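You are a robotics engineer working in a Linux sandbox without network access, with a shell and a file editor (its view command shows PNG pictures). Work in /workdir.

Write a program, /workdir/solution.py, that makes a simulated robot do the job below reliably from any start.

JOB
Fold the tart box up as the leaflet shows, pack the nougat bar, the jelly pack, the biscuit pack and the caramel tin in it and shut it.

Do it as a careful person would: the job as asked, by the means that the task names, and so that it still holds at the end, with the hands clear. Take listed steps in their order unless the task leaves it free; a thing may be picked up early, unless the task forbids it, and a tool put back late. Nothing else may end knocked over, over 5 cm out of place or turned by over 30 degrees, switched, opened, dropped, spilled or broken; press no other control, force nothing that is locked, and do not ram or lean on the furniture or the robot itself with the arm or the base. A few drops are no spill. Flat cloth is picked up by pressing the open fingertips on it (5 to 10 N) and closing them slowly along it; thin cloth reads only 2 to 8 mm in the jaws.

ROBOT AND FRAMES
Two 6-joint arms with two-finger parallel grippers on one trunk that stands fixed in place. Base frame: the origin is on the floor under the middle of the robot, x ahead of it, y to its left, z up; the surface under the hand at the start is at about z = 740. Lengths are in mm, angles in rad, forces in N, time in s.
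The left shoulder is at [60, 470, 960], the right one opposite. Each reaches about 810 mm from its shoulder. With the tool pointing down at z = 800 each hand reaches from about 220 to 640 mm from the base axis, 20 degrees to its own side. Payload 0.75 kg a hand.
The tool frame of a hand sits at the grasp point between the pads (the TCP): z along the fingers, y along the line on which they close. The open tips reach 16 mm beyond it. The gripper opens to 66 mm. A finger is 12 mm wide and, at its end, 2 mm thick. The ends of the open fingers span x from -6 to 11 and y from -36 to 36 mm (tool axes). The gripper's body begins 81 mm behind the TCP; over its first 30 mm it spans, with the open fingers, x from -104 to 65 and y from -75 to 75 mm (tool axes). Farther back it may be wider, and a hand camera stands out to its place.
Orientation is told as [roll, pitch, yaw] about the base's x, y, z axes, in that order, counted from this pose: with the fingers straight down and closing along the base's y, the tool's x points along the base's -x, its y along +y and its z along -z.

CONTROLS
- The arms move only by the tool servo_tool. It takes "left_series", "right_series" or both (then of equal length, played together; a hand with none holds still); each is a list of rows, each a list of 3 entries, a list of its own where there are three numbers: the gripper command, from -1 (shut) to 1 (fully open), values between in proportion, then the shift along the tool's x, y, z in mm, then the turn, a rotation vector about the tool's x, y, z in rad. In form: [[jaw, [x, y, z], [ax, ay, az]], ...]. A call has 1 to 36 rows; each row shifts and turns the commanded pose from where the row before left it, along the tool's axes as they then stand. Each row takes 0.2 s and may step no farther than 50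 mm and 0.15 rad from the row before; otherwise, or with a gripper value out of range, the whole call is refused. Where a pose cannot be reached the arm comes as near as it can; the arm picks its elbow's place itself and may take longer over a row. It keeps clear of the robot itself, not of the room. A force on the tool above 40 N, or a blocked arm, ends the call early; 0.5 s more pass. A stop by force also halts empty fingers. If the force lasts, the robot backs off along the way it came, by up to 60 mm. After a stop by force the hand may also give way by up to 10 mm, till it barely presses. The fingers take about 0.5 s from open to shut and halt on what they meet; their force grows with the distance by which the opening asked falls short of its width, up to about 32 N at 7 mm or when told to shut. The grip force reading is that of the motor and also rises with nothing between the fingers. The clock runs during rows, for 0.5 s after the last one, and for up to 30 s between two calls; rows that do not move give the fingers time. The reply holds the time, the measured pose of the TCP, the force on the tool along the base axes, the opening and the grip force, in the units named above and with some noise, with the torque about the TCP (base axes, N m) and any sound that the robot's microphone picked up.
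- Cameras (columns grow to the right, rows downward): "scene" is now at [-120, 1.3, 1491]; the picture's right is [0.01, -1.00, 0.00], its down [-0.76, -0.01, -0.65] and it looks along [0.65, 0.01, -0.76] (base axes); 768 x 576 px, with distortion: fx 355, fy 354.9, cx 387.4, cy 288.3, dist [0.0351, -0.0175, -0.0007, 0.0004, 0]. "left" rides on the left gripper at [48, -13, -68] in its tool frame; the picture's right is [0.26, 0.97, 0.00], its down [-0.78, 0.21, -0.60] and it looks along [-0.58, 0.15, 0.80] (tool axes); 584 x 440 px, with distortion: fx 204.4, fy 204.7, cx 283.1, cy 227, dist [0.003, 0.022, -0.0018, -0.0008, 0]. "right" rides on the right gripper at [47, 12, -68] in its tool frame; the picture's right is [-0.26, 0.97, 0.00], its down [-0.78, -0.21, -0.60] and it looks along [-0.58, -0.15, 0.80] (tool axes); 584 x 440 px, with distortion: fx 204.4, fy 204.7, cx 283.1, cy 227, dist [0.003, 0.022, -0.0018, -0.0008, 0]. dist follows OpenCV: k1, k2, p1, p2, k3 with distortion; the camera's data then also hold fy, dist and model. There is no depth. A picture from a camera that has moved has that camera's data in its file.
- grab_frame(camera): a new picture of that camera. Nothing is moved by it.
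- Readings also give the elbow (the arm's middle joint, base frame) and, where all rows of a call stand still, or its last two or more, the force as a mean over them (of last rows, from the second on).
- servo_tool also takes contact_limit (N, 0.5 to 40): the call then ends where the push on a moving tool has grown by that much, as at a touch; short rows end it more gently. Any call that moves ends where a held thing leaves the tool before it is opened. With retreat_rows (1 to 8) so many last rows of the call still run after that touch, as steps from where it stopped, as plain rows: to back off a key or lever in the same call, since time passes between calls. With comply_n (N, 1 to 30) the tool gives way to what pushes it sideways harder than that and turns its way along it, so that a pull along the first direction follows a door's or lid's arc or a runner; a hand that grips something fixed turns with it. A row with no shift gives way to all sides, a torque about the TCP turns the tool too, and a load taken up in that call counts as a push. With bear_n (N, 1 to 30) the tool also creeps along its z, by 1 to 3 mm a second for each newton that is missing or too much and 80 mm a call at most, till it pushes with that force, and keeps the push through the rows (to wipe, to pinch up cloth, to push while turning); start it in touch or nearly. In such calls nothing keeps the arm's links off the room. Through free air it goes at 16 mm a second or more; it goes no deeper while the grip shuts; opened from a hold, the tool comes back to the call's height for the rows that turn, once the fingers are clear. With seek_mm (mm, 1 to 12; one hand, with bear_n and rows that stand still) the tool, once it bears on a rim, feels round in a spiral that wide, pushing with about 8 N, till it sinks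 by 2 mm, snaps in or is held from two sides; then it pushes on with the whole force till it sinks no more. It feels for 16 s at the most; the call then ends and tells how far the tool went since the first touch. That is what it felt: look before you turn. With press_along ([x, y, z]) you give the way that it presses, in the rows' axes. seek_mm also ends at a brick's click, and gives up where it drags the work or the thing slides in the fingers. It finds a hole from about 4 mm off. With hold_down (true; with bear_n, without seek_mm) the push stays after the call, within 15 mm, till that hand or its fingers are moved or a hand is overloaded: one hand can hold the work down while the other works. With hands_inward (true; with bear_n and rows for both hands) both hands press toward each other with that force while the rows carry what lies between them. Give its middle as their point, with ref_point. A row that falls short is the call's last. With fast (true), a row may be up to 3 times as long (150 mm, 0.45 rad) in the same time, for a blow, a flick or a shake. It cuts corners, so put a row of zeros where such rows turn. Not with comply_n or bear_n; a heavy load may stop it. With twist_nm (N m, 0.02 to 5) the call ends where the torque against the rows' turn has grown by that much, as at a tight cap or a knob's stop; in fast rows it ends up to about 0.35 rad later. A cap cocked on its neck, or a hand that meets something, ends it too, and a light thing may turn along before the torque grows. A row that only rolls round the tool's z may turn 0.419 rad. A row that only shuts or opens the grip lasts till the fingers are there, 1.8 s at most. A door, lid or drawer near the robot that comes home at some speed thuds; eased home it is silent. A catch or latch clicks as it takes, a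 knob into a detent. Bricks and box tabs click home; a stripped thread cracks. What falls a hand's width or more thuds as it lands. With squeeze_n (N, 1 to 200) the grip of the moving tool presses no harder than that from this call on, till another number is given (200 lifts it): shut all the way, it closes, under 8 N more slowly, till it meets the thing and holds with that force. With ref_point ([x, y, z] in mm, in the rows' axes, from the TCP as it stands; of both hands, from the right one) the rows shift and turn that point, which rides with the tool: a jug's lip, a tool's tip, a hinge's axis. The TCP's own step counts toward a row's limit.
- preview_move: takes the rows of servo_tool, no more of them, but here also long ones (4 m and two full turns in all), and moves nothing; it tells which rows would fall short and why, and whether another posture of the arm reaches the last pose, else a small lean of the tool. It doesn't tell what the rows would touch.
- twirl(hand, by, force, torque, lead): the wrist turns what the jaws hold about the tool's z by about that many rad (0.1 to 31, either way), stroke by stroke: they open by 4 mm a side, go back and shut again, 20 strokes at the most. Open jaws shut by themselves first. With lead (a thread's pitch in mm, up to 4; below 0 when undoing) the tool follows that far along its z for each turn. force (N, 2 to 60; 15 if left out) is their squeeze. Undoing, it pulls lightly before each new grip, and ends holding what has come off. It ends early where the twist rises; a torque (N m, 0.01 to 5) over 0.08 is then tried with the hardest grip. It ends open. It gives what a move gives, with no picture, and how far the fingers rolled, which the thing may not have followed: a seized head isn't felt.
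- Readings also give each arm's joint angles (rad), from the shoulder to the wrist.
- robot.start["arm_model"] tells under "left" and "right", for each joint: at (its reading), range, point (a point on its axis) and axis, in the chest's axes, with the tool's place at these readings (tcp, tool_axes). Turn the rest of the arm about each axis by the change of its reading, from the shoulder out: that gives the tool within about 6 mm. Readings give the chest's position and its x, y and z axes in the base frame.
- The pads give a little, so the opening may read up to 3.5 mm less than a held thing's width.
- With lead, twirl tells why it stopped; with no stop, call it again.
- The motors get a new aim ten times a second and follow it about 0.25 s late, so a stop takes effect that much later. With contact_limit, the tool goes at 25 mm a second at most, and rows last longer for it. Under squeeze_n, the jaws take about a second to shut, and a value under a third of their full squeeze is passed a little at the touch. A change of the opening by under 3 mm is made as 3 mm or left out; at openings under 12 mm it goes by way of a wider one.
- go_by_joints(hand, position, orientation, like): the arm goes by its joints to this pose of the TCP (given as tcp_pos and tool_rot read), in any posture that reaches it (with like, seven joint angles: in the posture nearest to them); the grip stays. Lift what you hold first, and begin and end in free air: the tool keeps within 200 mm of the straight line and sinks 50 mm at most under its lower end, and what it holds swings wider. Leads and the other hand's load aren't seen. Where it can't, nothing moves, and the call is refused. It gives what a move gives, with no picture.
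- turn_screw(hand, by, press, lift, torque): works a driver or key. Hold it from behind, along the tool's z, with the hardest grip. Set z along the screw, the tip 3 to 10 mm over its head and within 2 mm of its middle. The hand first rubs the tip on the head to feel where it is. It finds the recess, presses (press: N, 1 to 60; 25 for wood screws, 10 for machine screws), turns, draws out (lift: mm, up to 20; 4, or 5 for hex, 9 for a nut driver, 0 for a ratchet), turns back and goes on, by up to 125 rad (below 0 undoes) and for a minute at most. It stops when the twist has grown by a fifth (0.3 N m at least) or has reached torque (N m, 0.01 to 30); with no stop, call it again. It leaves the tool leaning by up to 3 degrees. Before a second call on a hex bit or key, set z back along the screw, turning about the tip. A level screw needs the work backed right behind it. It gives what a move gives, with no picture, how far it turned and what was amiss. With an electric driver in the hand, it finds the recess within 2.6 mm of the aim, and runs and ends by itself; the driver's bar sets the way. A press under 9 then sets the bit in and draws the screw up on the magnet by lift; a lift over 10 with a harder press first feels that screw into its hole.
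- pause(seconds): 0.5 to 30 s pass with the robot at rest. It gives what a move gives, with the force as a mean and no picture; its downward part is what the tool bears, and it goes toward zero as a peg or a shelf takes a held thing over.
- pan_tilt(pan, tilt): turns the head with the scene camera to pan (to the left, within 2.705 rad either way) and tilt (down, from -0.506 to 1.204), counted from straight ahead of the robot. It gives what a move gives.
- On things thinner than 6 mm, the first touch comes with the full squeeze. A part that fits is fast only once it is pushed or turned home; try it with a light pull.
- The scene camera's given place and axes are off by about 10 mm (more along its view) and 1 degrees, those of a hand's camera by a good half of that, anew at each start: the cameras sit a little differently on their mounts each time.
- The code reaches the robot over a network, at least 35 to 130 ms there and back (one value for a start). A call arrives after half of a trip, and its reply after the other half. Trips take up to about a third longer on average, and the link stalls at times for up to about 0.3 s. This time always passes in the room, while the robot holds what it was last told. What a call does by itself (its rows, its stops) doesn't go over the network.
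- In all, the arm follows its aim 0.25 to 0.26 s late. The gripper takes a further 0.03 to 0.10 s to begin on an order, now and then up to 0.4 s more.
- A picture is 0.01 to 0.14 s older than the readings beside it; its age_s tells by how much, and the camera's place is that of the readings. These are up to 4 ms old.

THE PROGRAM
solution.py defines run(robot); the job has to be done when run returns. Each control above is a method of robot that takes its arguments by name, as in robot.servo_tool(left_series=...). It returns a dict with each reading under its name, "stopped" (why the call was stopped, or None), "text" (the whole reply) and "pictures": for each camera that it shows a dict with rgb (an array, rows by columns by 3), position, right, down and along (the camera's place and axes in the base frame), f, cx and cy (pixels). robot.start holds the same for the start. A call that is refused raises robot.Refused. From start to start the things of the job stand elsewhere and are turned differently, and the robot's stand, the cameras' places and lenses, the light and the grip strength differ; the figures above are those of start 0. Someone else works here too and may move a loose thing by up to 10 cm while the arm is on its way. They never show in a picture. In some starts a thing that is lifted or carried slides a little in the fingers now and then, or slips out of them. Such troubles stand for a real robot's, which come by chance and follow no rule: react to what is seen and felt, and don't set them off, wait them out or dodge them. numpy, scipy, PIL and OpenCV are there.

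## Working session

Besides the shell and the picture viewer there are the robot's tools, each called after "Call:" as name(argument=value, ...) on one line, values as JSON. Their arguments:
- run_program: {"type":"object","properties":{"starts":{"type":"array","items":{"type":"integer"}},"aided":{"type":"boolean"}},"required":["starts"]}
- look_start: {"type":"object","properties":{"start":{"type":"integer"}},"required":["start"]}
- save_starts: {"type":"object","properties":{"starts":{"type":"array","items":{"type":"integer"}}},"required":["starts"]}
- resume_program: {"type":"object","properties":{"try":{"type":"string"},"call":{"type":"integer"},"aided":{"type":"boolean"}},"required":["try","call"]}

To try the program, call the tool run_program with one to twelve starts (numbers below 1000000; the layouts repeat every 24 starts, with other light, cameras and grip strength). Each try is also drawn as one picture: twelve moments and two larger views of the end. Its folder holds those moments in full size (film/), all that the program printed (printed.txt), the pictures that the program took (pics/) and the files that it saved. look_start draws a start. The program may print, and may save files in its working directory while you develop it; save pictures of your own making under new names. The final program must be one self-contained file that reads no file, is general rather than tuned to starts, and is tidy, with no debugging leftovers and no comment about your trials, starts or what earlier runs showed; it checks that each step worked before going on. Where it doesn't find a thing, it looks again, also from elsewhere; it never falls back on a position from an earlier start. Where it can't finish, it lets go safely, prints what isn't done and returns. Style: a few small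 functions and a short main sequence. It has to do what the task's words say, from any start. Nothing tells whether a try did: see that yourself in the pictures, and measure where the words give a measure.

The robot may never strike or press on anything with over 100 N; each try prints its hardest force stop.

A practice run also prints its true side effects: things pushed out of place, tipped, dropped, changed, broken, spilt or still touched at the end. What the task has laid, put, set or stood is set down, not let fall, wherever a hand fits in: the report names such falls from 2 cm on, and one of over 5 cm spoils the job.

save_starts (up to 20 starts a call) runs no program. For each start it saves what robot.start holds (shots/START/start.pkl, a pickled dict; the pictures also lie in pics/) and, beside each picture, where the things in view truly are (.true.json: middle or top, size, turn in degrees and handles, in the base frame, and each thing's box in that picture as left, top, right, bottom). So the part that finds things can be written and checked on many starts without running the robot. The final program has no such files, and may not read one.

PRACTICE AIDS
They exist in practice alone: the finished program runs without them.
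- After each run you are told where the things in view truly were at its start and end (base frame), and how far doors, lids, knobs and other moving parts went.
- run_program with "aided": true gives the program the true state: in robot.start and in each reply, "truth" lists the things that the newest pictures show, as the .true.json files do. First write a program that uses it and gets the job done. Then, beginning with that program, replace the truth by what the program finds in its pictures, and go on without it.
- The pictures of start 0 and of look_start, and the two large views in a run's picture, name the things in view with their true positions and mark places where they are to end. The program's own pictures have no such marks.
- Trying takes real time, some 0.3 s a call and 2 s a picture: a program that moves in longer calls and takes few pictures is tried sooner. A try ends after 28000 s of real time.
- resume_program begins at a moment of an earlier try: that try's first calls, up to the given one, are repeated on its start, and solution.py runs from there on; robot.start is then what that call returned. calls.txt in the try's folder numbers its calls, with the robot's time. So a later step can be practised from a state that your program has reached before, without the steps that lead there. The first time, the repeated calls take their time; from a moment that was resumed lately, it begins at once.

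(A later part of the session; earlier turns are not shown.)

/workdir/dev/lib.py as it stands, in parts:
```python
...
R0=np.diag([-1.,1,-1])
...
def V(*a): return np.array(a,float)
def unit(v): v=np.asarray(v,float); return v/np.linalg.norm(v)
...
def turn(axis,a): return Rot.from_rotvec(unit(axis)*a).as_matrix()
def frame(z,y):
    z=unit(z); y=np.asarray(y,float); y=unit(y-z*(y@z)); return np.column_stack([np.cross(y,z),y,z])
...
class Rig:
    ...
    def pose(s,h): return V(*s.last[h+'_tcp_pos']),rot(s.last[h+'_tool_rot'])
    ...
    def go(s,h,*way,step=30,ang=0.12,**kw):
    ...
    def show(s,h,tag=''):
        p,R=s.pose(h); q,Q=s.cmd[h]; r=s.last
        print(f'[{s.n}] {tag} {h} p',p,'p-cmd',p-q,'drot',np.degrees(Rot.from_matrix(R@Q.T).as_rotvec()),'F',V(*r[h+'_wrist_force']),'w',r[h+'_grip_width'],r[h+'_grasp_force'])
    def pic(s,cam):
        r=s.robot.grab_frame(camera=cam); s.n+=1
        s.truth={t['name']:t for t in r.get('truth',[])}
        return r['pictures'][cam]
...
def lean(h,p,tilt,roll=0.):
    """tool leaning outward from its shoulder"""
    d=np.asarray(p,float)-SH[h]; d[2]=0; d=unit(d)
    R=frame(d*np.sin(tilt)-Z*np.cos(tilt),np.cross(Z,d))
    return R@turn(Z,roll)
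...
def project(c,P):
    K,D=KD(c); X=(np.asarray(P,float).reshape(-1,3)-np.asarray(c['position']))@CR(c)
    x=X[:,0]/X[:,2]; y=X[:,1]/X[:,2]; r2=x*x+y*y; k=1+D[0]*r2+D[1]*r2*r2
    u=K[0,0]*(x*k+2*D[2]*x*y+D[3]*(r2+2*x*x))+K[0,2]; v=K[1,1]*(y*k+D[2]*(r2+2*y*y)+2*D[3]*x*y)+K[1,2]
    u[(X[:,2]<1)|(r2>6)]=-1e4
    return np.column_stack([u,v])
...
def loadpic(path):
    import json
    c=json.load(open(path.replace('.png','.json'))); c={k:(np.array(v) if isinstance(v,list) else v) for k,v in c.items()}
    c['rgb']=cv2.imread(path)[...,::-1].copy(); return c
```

View /workdir/view/a.png

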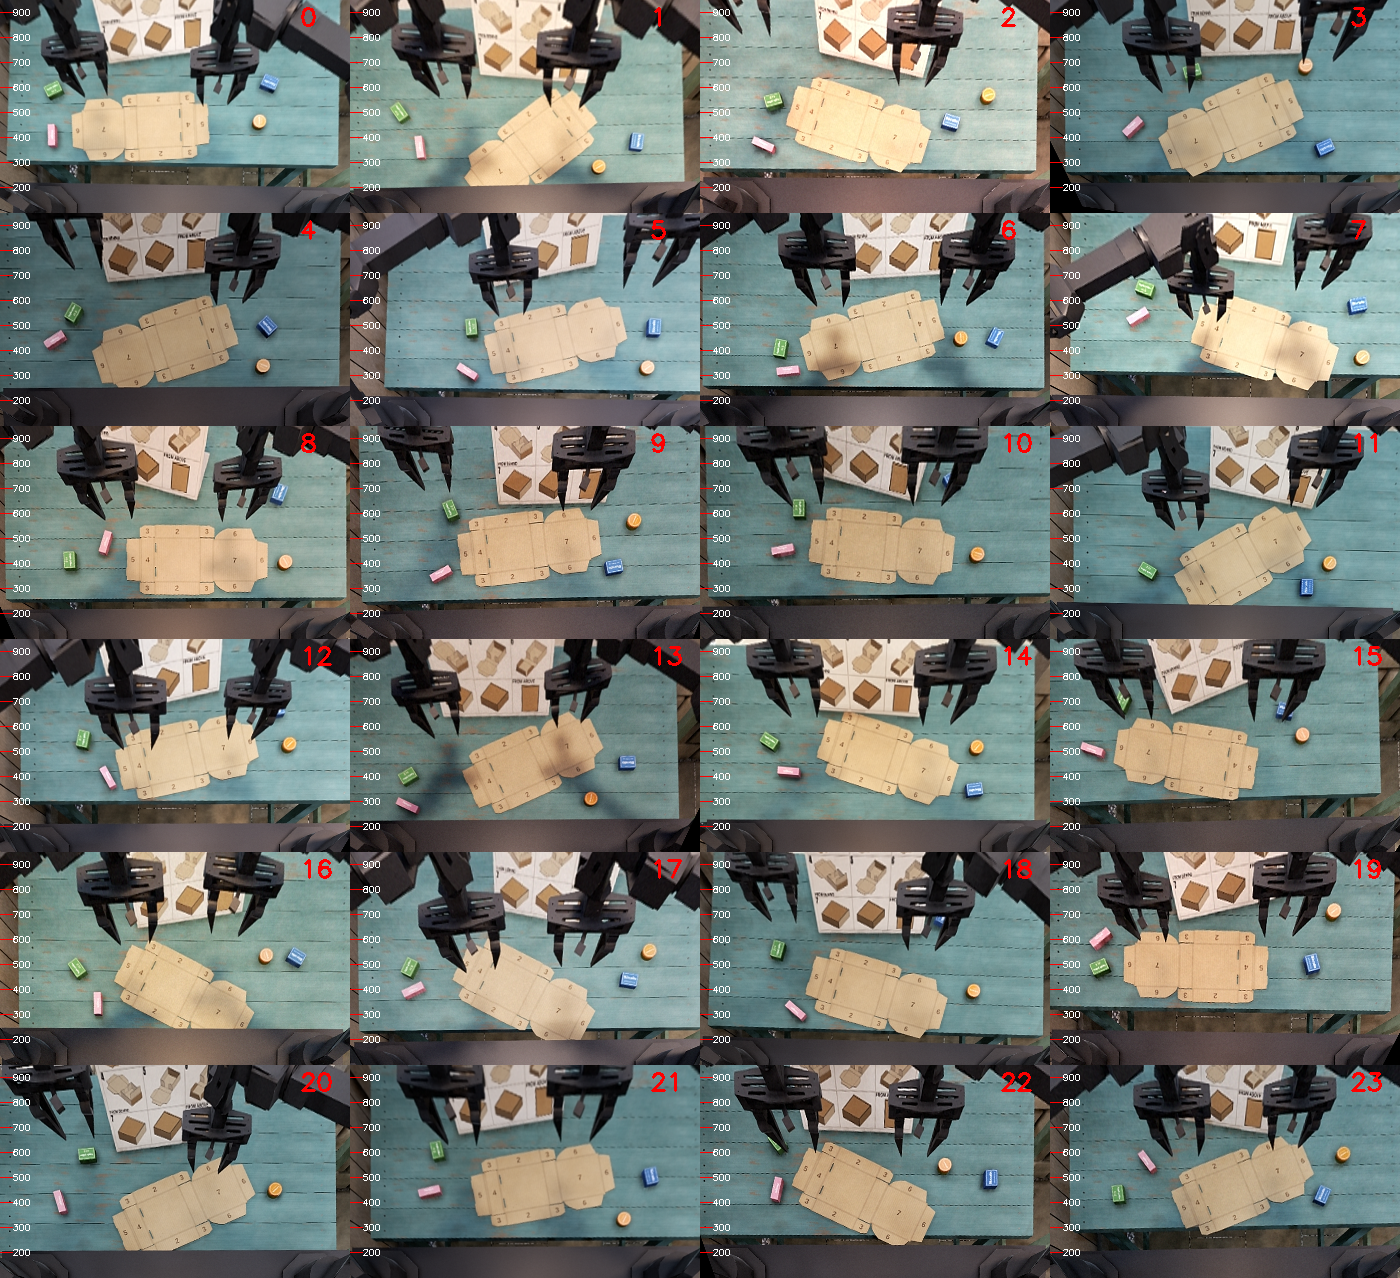

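```bash
cd /workdir; cat > solution.py <<'E'
import sys; sys.path.insert(0,'/workdir/dev')
from lib import *
def run(robot):
    g=Rig(robot)
    g.go('right',(V(300,-400,1000),R0))
    g.go('left',(V(380,330,1000),R0))
    g.pic('scene')
    u=V(0,-1,0); n=V(-1,0,0); c=V(630,20,740)
    for h,us in (('left',(-135,0)),('right',(135,))):
      for du in us:
        for dz in (945,870):
            pt=c+u*du-n*((dz-740)*0.36); pt[2]=dz
            R=frame(-n*0.7-Z*0.7+(u*0.2 if h=='left' else -u*0.2),-u)
            p=pt+n*70+Z*10
            g.go(h,(p,R)); g.show(h); g.pic(h)
      print(g.truth.get('leaflet'))
      g.go(h,(V(380,330 if h=='left' else -330,1000),R0))
    for h,ps in (('left',[(430,260),(430,150),(330,150)]),('right',[(380,-50),(380,-230),(280,-100)])):
        for p in ps:
            g.go(h,(V(*p,860),turn(V(0,1,0),0.35)@R0)); g.show(h); g.pic(h)
        g.go(h,(V(380,330 if h=='left' else -330,1000),R0))
E
```

```text
(no output)
```

Call:
run_program(starts=[18], aided=true)

```text
start 18: the program ran to its end; ended at 38 s after 31 calls; force stops 0; side effects: none; picture: runs/005_start18/film.png
truly, at the start (base frame, mm): tart box middle [426.0, 71.0, 741.0], turned 166.0 degrees; nougat bar middle [325.0, 316.0, 749.0], turned 51.0 degrees; tart box inside top [426.0, 69.0, 743.0], turned 166.0 degrees; jelly pack middle [565.0, 393.0, 749.0], turned 167.0 degrees; biscuit pack middle [725.0, -263.0, 749.0], turned 156.0 degrees; caramel tin middle [425.0, -392.0, 749.0], turned 75.0 degrees; tart box inner wall middle [470.0, 240.0, 741.0], turned to -0.0 degrees (shut 90.0, open 0.0); tart box wall top middle [462.0, 213.0, 741.0], turned to -0.0 degrees (shut 90.0, open 0.0); tart box front wall middle [455.0,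 185.0, 741.0], turned to -0.0 degrees (shut 90.0, open 0.0); tart box right front ear middle [347.0, 213.0, 741.0], turned to -0.0 degrees (shut 90.0, open 0.0); tart box left front ear middle [564.0, 157.0, 741.0], turned to -0.0 degrees (shut 90.0, open 0.0); tart box lid middle [369.0, -151.0, 741.0], turned to 0.0 degrees (shut 90.0, open 0.0); tart box right lid wing middle [270.0, -129.0, 741.0], turned to 0.0 degrees (shut 90.0, open 0.0); tart box back wall middle [397.0, -42.0, 741.0], turned to -0.0 degrees (shut 90.0, open 0.0); tart box right back ear middle [289.0, -14.0, 741.0], turned to 0.0 degrees (shut 90.0, open 0.0); tart box right side middle [317.0, 99.0, 741.0], turned to 0.0 degrees (shut 90.0, open 0.0)
truly, at the end (base frame, mm): tart box middle [426.0, 71.0, 741.0], turned 166.0 degrees; nougat bar middle [325.0, 316.0, 749.0], turned 51.0 degrees; tart box inside top [426.0, 69.0, 743.0], turned 166.0 degrees; jelly pack middle [565.0, 393.0, 749.0], turned 167.0 degrees; biscuit pack middle [725.0, -263.0, 749.0], turned 156.0 degrees; caramel tin middle [425.0, -392.0, 749.0], turned 75.0 degrees; tart box lid flap middle [342.0, -255.0, 741.0], turned to 0.0 degrees (shut 90.0, open 0.0); tart box right front ear middle [347.0, 213.0, 741.0], turned to -0.0 degrees (shut 90.0, open 0.0); tart box inner wall middle [470.0, 240.0, 741.0], turned to -0.0 degrees (shut 90.0, open 0.0); tart box wall top middle [462.0, 213.0, 741.0], turned to -0.0 degrees (shut 90.0, open 0.0); tart box front wall middle [455.0, 185.0, 741.0], turned to -0.0 degrees (shut 90.0, open 0.0); tart box left lid wing middle [467.0, -180.0, 741.0], turned to 0.0 degrees (shut 90.0, open 0.0); tart box lid middle [369.0, -151.0, 741.0], turned to 0.0 degrees (shut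 90.0, open 0.0); tart box right lid wing middle [270.0, -129.0, 741.0], turned to 0.0 degrees (shut 90.0, open 0.0); tart box right side middle [317.0, 99.0, 741.0], turned to 0.0 degrees (shut 90.0, open 0.0); tart box left front ear middle [564.0, 157.0, 741.0], turned to -0.0 degrees (shut 90.0, open 0.0)
truly, parts that move: tart box inner wall turns from 90 (shut) to 0 (open) degrees: -0 at the start, -0 to -0 on the way, -0 at the end; tart box wall top turns from 90 (shut) to 0 (open) degrees: -0 at the start, -0 to -0 on the way, -0 at the end; tart box front wall turns from 90 (shut) to 0 (open) degrees: -0 at the start, -0 to -0 on the way, -0 at the end; tart box right front ear turns from 90 (shut) to 0 (open) degrees: -0 at the start, -0 to -0 on the way, -0 at the end; tart box left front ear turns from 90 (shut) to 0 (open) degrees: -0 at the start, -0 to -0 on the way, -0 at the end; tart box lid turns from 90 (shut) to 0 (open) degrees: 0 at the start, 0 to 0 on the way, 0 at the end; tart box right lid wing turns from 90 (shut) to 0 (open) degrees: 0 at the start, 0 to 0 on the way, 0 at the end; tart box back wall turns from 90 (shut) to 0 (open) degrees: -0 at the start, -0 to -0 on the way, -0 at the end
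[4]  left p [629.3 157.6 955.8] p-cmd [-4.5  2.6  0.8] drot [0.1 0.7 0.2] F [-9.5  6.3  1.4] w 66.1 0.1
[6]  left p [607.7 156.7 888.8] p-cmd [0.9 1.7 8.8] drot [-0.2 -0.5  0.3] F [ 1.5 -0.8  3.9] w 66.1 0.1
  !! 8 None ['left hand out of reach, approached as far as the arm can: row 6 (row 6: the arm is stretched; short by 9.0 mm and 0.0 rad)']
[8]  left p [632.6  29.5 952.4] p-cmd [-1.2  9.5 -2.6] drot [ 0.4 -0.2 -0. ] F [-4.9  5.1  1.3] w 66.1 0.0
[10]  left p [604.2  31.6 847.5] p-cmd [ -2.6  11.6 -32.5] drot [2.  1.8 0.1] F [ 12.6 -13.1  -3.8] w 66.1 0.0
{'name': 'leaflet', 'centre': [753.0, 29.0, 873.0], 'size': [420.0, 193.0, 265.0], 'yaw': -88.0, 'tilt': 0, 'foot_top_z': [740.0, 1005.0]}
[13]  right p [ 630.1 -116.4  956.9] p-cmd [-3.7 -1.4  1.9] drot [-0.1  0.8 -0.4] F [-10.5  -8.8  -1. ] w 66.1 0.1
[15]  right p [ 608.  -113.9  888.9] p-cmd [1.2 1.1 8.9] drot [ 0.6 -0.1 -0.5] F [2.4 1.5 2.5] w 66.1 0.1
{'name': 'leaflet', 'centre': [753.0, 29.0, 873.0], 'size': [420.0, 193.0, 265.0], 'yaw': -88.0, 'tilt': 0, 'foot_top_z': [740.0, 1005.0]}
[18]  left p [429.3 269.2 860.1] p-cmd [-0.7  9.2  0.1] drot [-0.2 -1.   0.1] F [-8.2  4.3  0.6] w 66.1 0.1
[20]  left p [430.1 161.  859.2] p-cmd [ 0.1 11.  -0.8] drot [-0.2 -0.9 -0.1] F [-8.9  7.   0. ] w 66.1 0.1
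[22]  left p [330.4 160.7 845.3] p-cmd [  0.4  10.7 -14.7] drot [ 1.2  0.6 -0.2] F [ 7.1 -7.2 -2.5] w 66.1 0.0
[25]  right p [379.8 -52.3 864.4] p-cmd [-0.2 -2.3  4.4] drot [-0.1 -0.3  0.2] F [-12.3 -12.5   0.2] w 66.1 0.2
[27]  right p [ 380.3 -226.5  852. ] p-cmd [ 0.3  3.5 -8. ] drot [-0.3  1.3 -0.1] F [ 9.1  5.6 -1.4] w 66.1 0.0
[29]  right p [ 279.3 -102.9  864.5] p-cmd [-0.7 -2.9  4.5] drot [ 0.  -0.2  0.1] F [-5.1 -7.6  1. ] w 66.1 0.1
```

```bash
cd /workdir; cat > dev/mont.py <<'E'
import cv2,numpy as np,sys,glob,os
# mont.py run cols scale [filter] [from] [to]
run,cols,sc=sys.argv[1],int(sys.argv[2]),float(sys.argv[3])
flt=sys.argv[4] if len(sys.argv)>4 else ''
lo=int(sys.argv[5]) if len(sys.argv)>5 else 1; hi=int(sys.argv[6]) if len(sys.argv)>6 else 99999
d=sorted(glob.glob(f'runs/{run}*'))[-1]
fs=sorted([f for f in glob.glob(d+'/pics/*.png') if any(k in os.path.basename(f) for k in flt.split(',')) and lo<=int(os.path.basename(f).split('_')[0])<=hi],key=lambda f:int(os.path.basename(f).split('_')[0]))
ims=[]
for f in fs:
    im=cv2.imread(f)
    if 'scene' in f:
        x0,y0,w=[int(v) for v in os.environ.get('CROP','192,144,384').split(',')]
        im=cv2.resize(im[y0:y0+w*3//4,x0:x0+w],(584,440),interpolation=cv2.INTER_CUBIC)
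    else: im=cv2.rotate(im,cv2.ROTATE_180)
    im=cv2.resize(im,None,fx=sc,fy=sc,interpolation=cv2.INTER_AREA if sc<1 else cv2.INTER_CUBIC)
    cv2.putText(im,os.path.basename(f)[:-4],(5,18),0,0.6,(0,0,255),2); ims.append(im)
while len(ims)%cols: ims.append(ims[0]*0)
cv2.imwrite('view/a.png',np.vstack([np.hstack(ims[i:i+cols]) for i in range(0,len(ims),cols)]))
print(len(fs))
E
python3 dev/mont.py 005 3 1 left,right 1 17; cp view/a.png view/b.png; python3 dev/mont.py 005 3 1 left,right 18 40
```

```text
5
7
```

View /workdir/view/b.png

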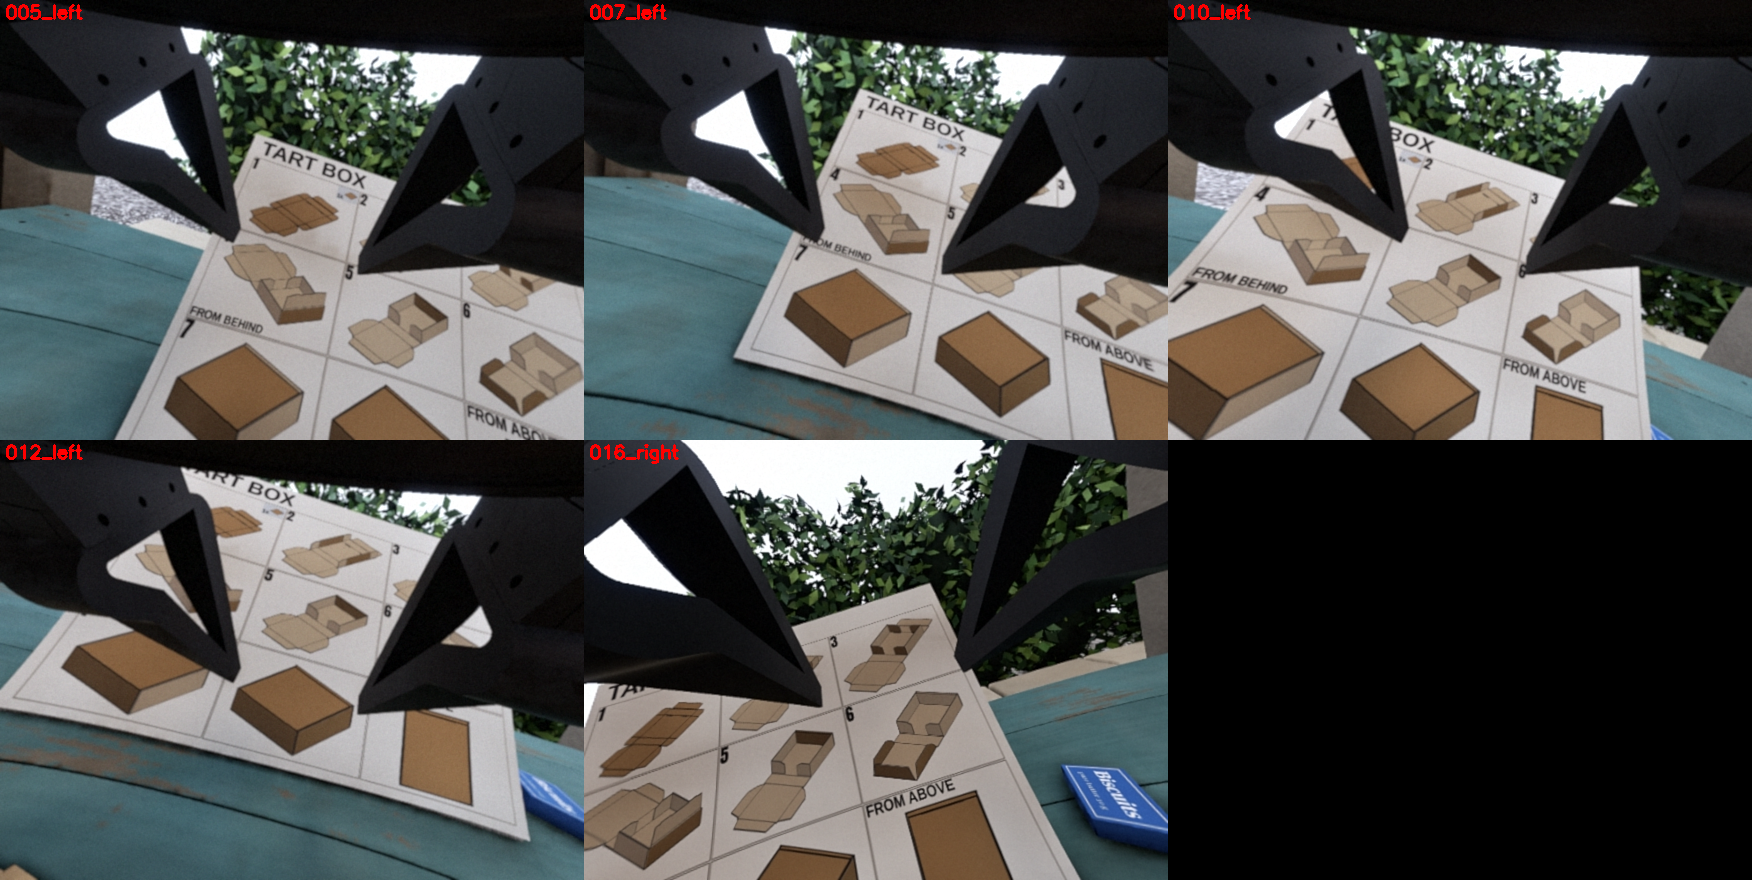

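View /workdir/view/a.png

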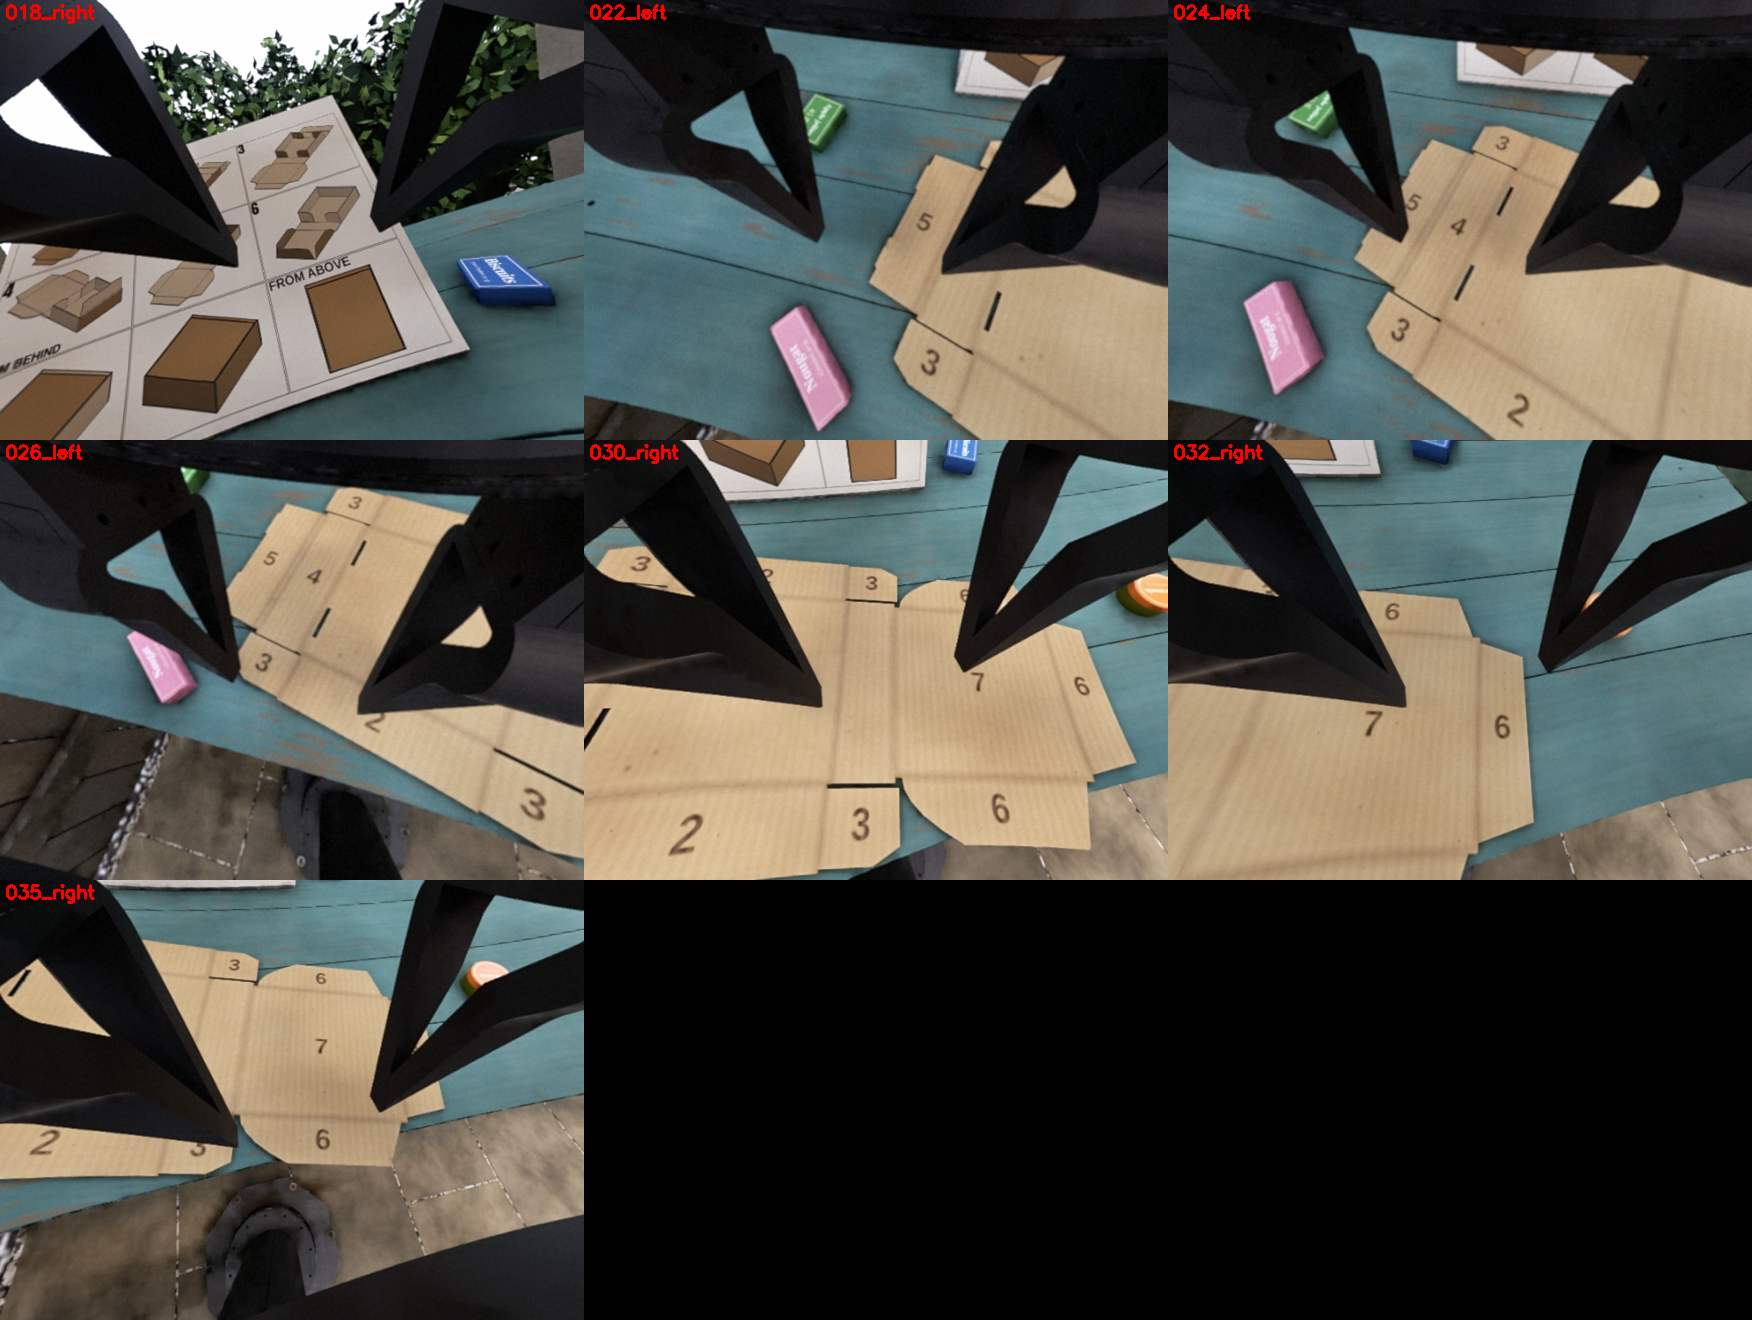

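```bash
cd /workdir; cat > dev/geo.py <<'E'
import sys; sys.path.insert(0,'dev')
from lib import *
import json,collections
acc=collections.defaultdict(list)
for s in range(24):
    T={}
    for c in ('scene','left','right'):
        for x in json.load(open(f'shots/{s}/pics/000_{c}.true.json'))['things']: T[x['name']]=x
    b=T['tart box']
    # better yaw from long baseline
    far=[k for k in('tart box lid flap','tart box lid') if k in T]; near=[k for k in ('tart box inner wall','tart box front wall','tart box') if k in T]
    d=V(*T[far[0]]['centre'])-V(*T[near[0]]['centre']); a=np.arctan2(d[1],d[0])-np.pi/2
    R=turn(Z,a); c=V(*b['centre'])
    for k,x in T.items():
        if k.startswith('tart box'):
            for f in('centre','pivot','top'):
                if f in x: acc[k,f].append(R.T@(V(*x[f])-c))
            if 'handles' in x: acc[k,'handle'].append(R.T@(V(*x['handles'][0])-c))
for k in sorted(acc): print(k,len(acc[k]),np.mean(acc[k],0))
# orthophotos in the box frame
from scipy.optimize import least_squares
a=np.radians(165.6); R=turn(Z,a); c0=V(426,71,741)
ims=[]
for n in ('024_left','026_left','030_right','032_right','035_right'):
    c=loadpic(f'runs/005_start18/pics/{n}.png')
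    X,Y=np.meshgrid(np.arange(-170,170,.75),np.arange(-230,420,.75),indexing='ij')
    P=np.stack([X,Y,X*0+1.5],-1)@R.T+c0
    uv=project(c,P).reshape(*X.shape,2).astype(np.float32)
    ims.append(cv2.remap(c['rgb'],uv[...,0],uv[...,1],cv2.INTER_CUBIC)[...,::-1])
ims.append(ims[0]*0)
cv2.imwrite('view/a.png',np.vstack([np.hstack(ims[i:i+2]) for i in (0,2,4)]))
E
python3 dev/geo.py
```

```text
Traceback (most recent call last):
  File "/workdir/dev/geo.py", line 12, in <module>
    d=V(*T[far[0]]['centre'])-V(*T[near[0]]['centre']); a=np.arctan2(d[1],d[0])-np.pi/2
           ~~~^^^
IndexError: list index out of range
```

View /workdir/view/a.png

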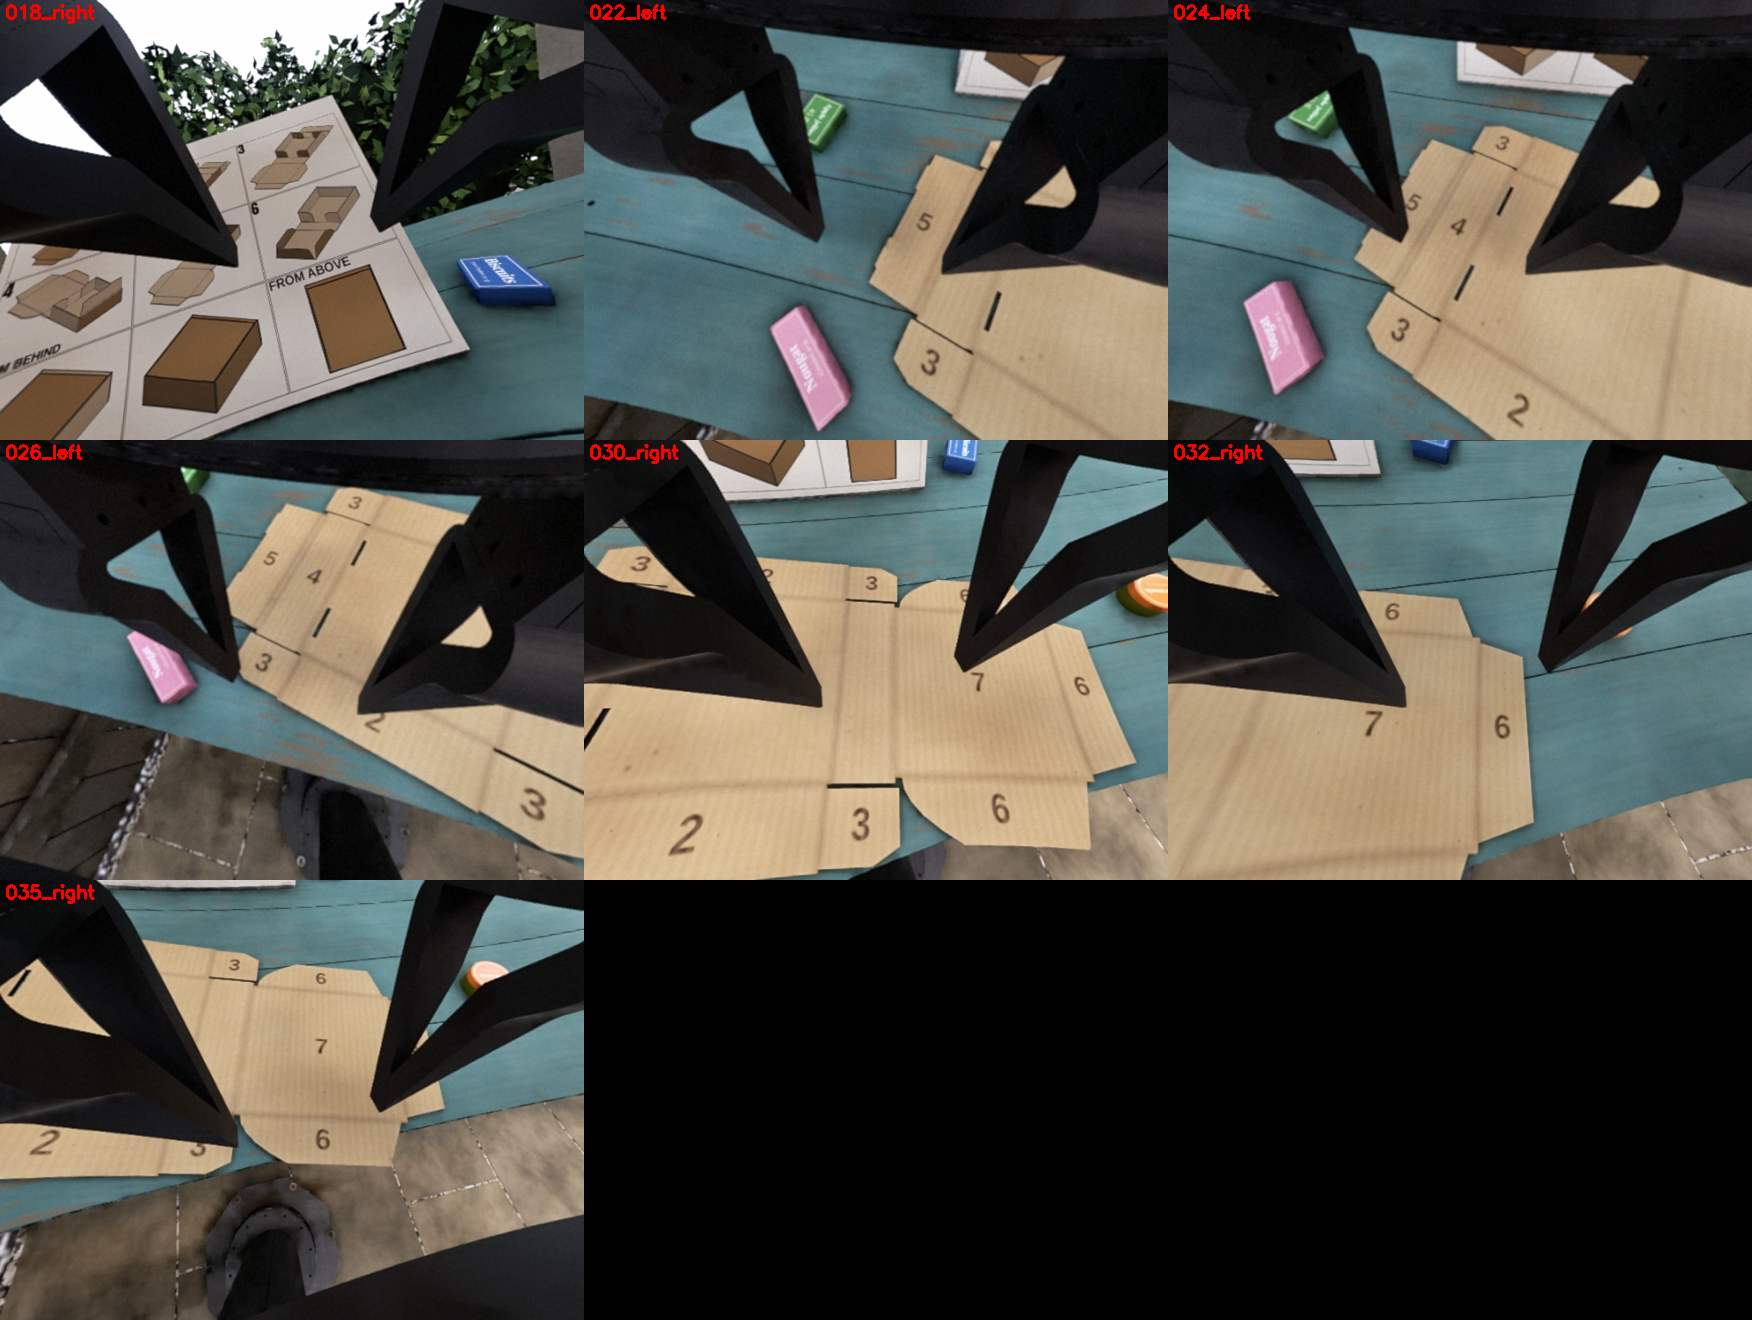

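```bash
cd /workdir; sed -i "s/    d=V(\*T\[far/    if not far: continue\n    d=V(*T[far/" dev/geo.py; python3 dev/geo.py
```

```text
('tart box', 'centre') 23 [0. 0. 0.]
('tart box back wall', 'centre') 22 [  0.1 117.3   0. ]
('tart box back wall', 'pivot') 22 [ 0.2 91.6  0. ]
('tart box front wall', 'centre') 20 [  -0.  -117.3    0. ]
('tart box front wall', 'pivot') 20 [  0.1 -91.6   0. ]
('tart box inner wall', 'centre') 16 [  -0.  -174.6    0. ]
('tart box inner wall', 'handle') 16 [  -0.1 -191.8    0. ]
('tart box inner wall', 'pivot') 16 [   0.1 -149.5    0. ]
('tart box inside', 'top') 23 [0.1 1.8 2. ]
('tart box left back ear', 'centre') 13 [-112.   116.7    0. ]
('tart box left back ear', 'handle') 13 [-101.8  138.8    0. ]
('tart box left back ear', 'pivot') 13 [-112.7   88.3    0. ]
('tart box left front ear', 'centre') 13 [-112.1 -117.5    0. ]
('tart box left front ear', 'handle') 13 [-101.9 -140.3    0. ]
('tart box left front ear', 'pivot') 13 [-112.6  -88.1    0. ]
('tart box left lid wing', 'centre') 13 [-101.9  232.7    0. ]
('tart box left lid wing', 'handle') 13 [-117.   244.6    0. ]
('tart box left lid wing', 'pivot') 13 [-81.7 229.3   0. ]
('tart box left side', 'centre') 11 [-112.2    0.2    0. ]
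('tart box left side', 'pivot') 11 [-86.5   0.1   0. ]
('tart box lid', 'centre') 23 [  0.1 229.2   0. ]
('tart box lid', 'pivot') 23 [  0.1 142.6   0. ]
('tart box lid flap', 'centre') 14 [  0.1 336.7   0. ]
('tart box lid flap', 'handle') 14 [ -0.  350.8   0. ]
('tart box lid flap', 'pivot') 14 [  0.  315.8   0. ]
('tart box right back ear', 'centre') 20 [112.  116.7   0.1]
('tart box right back ear', 'handle') 20 [107.7 138.6   0.1]
('tart box right back ear', 'pivot') 20 [112.8  88.2   0. ]
('tart box right front ear', 'centre') 15 [ 112.2 -117.5    0. ]
('tart box right front ear', 'handle') 15 [ 108.  -140.2    0. ]
('tart box right front ear', 'pivot') 15 [113.1 -88.3   0. ]
('tart box right lid wing', 'centre') 19 [101.9 232.8   0. ]
('tart box right lid wing', 'handle') 19 [117.1 244.3   0. ]
('tart box right lid wing', 'pivot') 19 [ 82.  229.3   0. ]
('tart box right side', 'centre') 14 [112.3   0.    0. ]
('tart box right side', 'pivot') 14 [86.6  0.1  0. ]
('tart box wall top', 'centre') 17 [   0.1 -146.2    0. ]
('tart box wall top', 'pivot') 17 [  -0.1 -142.5    0. ]
```

View /workdir/view/a.png

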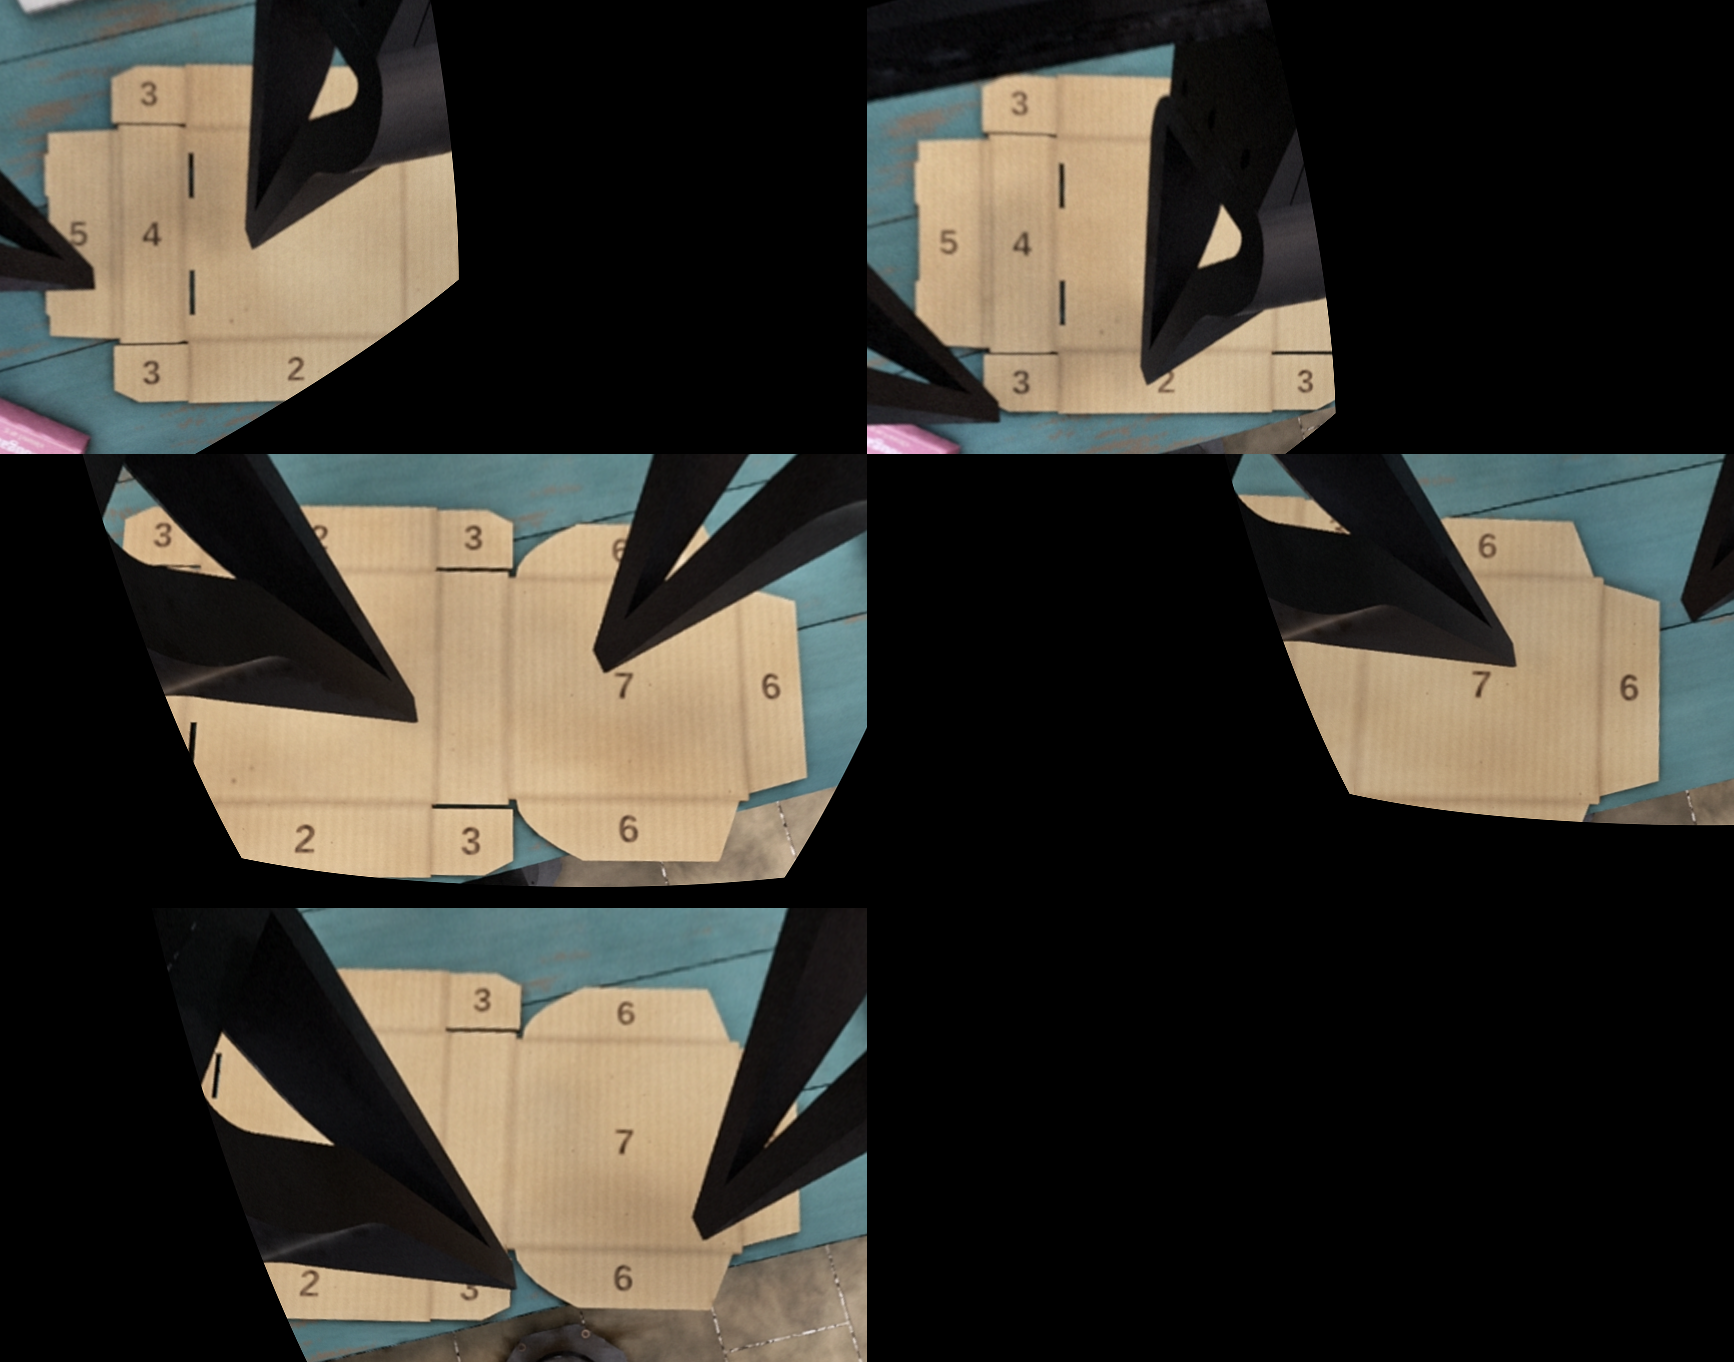

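```bash
cd /workdir; cat >> dev/lib.py <<'E'
IDX=[0,1,3,4,5,6]
def rodr(a,t):
    K=np.array([[0,-a[2],a[1]],[a[2],0,-a[0]],[-a[1],a[0],0]]); return np.eye(3)+np.sin(t)*K+(1-np.cos(t))*K@K
class Kin:
    def __init__(s,start,h):
        m=start['arm_model'][h]; c=V(*start['chest position'])
        s.q0=np.array(m['at'])[IDX]; s.pt=np.array(m['point'])[IDX]+c; s.ax=np.array([unit(a) for a in np.array(m['axis'])[IDX]])
        s.lim=np.array(m['range'])[IDX]; s.p0=V(*m['tcp'])+c; s.R0=Rot.from_matrix(np.array(m['tool_axes']).T).as_matrix()
    def fk(s,q,full=False):
        R=np.eye(3); t=np.zeros(3); P=[];A=[]
        for a,p,d in zip(s.ax,s.pt,q-s.q0):
            P.append(R@p+t); A.append(R@a); Q=rodr(a,d); t=t+R@(p-Q@p); R=R@Q
        p=R@s.p0+t; R=R@s.R0
        if not full: return p,R
        P=np.array(P);A=np.array(A)
        return p,R,np.vstack([np.cross(A,p-P).T,A.T]),P
    def ik(s,p,R,q):
        q=np.array(q,float); W=V(1,1,1,200,200,200)
        for i in range(60):
            a,A,J,_=s.fk(q,True); e=np.r_[p-a,Rot.from_matrix(R@A.T).as_rotvec()]*W
            if np.abs(e).max()<0.01: break
            J=J*W[:,None]; d=np.linalg.solve(J.T@J+4*np.eye(6),J.T@e); q=np.clip(q+d*min(1,0.3/np.abs(d).max()),*s.lim.T)
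        return q,np.linalg.norm(e)
def joints(r,h): return np.array(r[h+'_joint angles'])[IDX]
E
cat > solution.py <<'E'
import sys; sys.path.insert(0,'/workdir/dev')
from lib import *
def run(robot):
    g=Rig(robot); log=[]
    g.go('right',(V(300,-400,1000),R0))
    h='left'; k=Kin(robot.start,h)
    def rec(tag):
        q=joints(g.last,h); p,R=g.pose(h); qm,_=k.ik(p,R,q); qc,e=k.ik(*g.cmd[h],q)
        print(tag,'q',np.round(q,2).tolist(),'qm-qc',(qm-qc)*1000,'p-cmd',p-g.cmd[h][0],'fk-p',k.fk(q)[0]-p,'F',V(*g.last[h+'_wrist_force']))
    for P,tilt in ((V(430,60,830),0.6),(V(400,250,830),0.2)):
        g.go(h,(P,lean(h,P,tilt))); rec('arrive')
        q=k.ik(*g.cmd[h],joints(g.last,h))[0]
        for j in range(6):
            for d in (0.08,0.04,0.03,0.02,0,-0.08,-0.04,-0.02,0):
                qq=q.copy(); qq[j]+=d*(0.6 if j<3 else 1)
                g.go(h,k.fk(qq),step=8,ang=0.03); rec(f'j{j} {d}')
        g.last=robot.pause(seconds=3); rec('pause')
E
```

```text
(no output)
```

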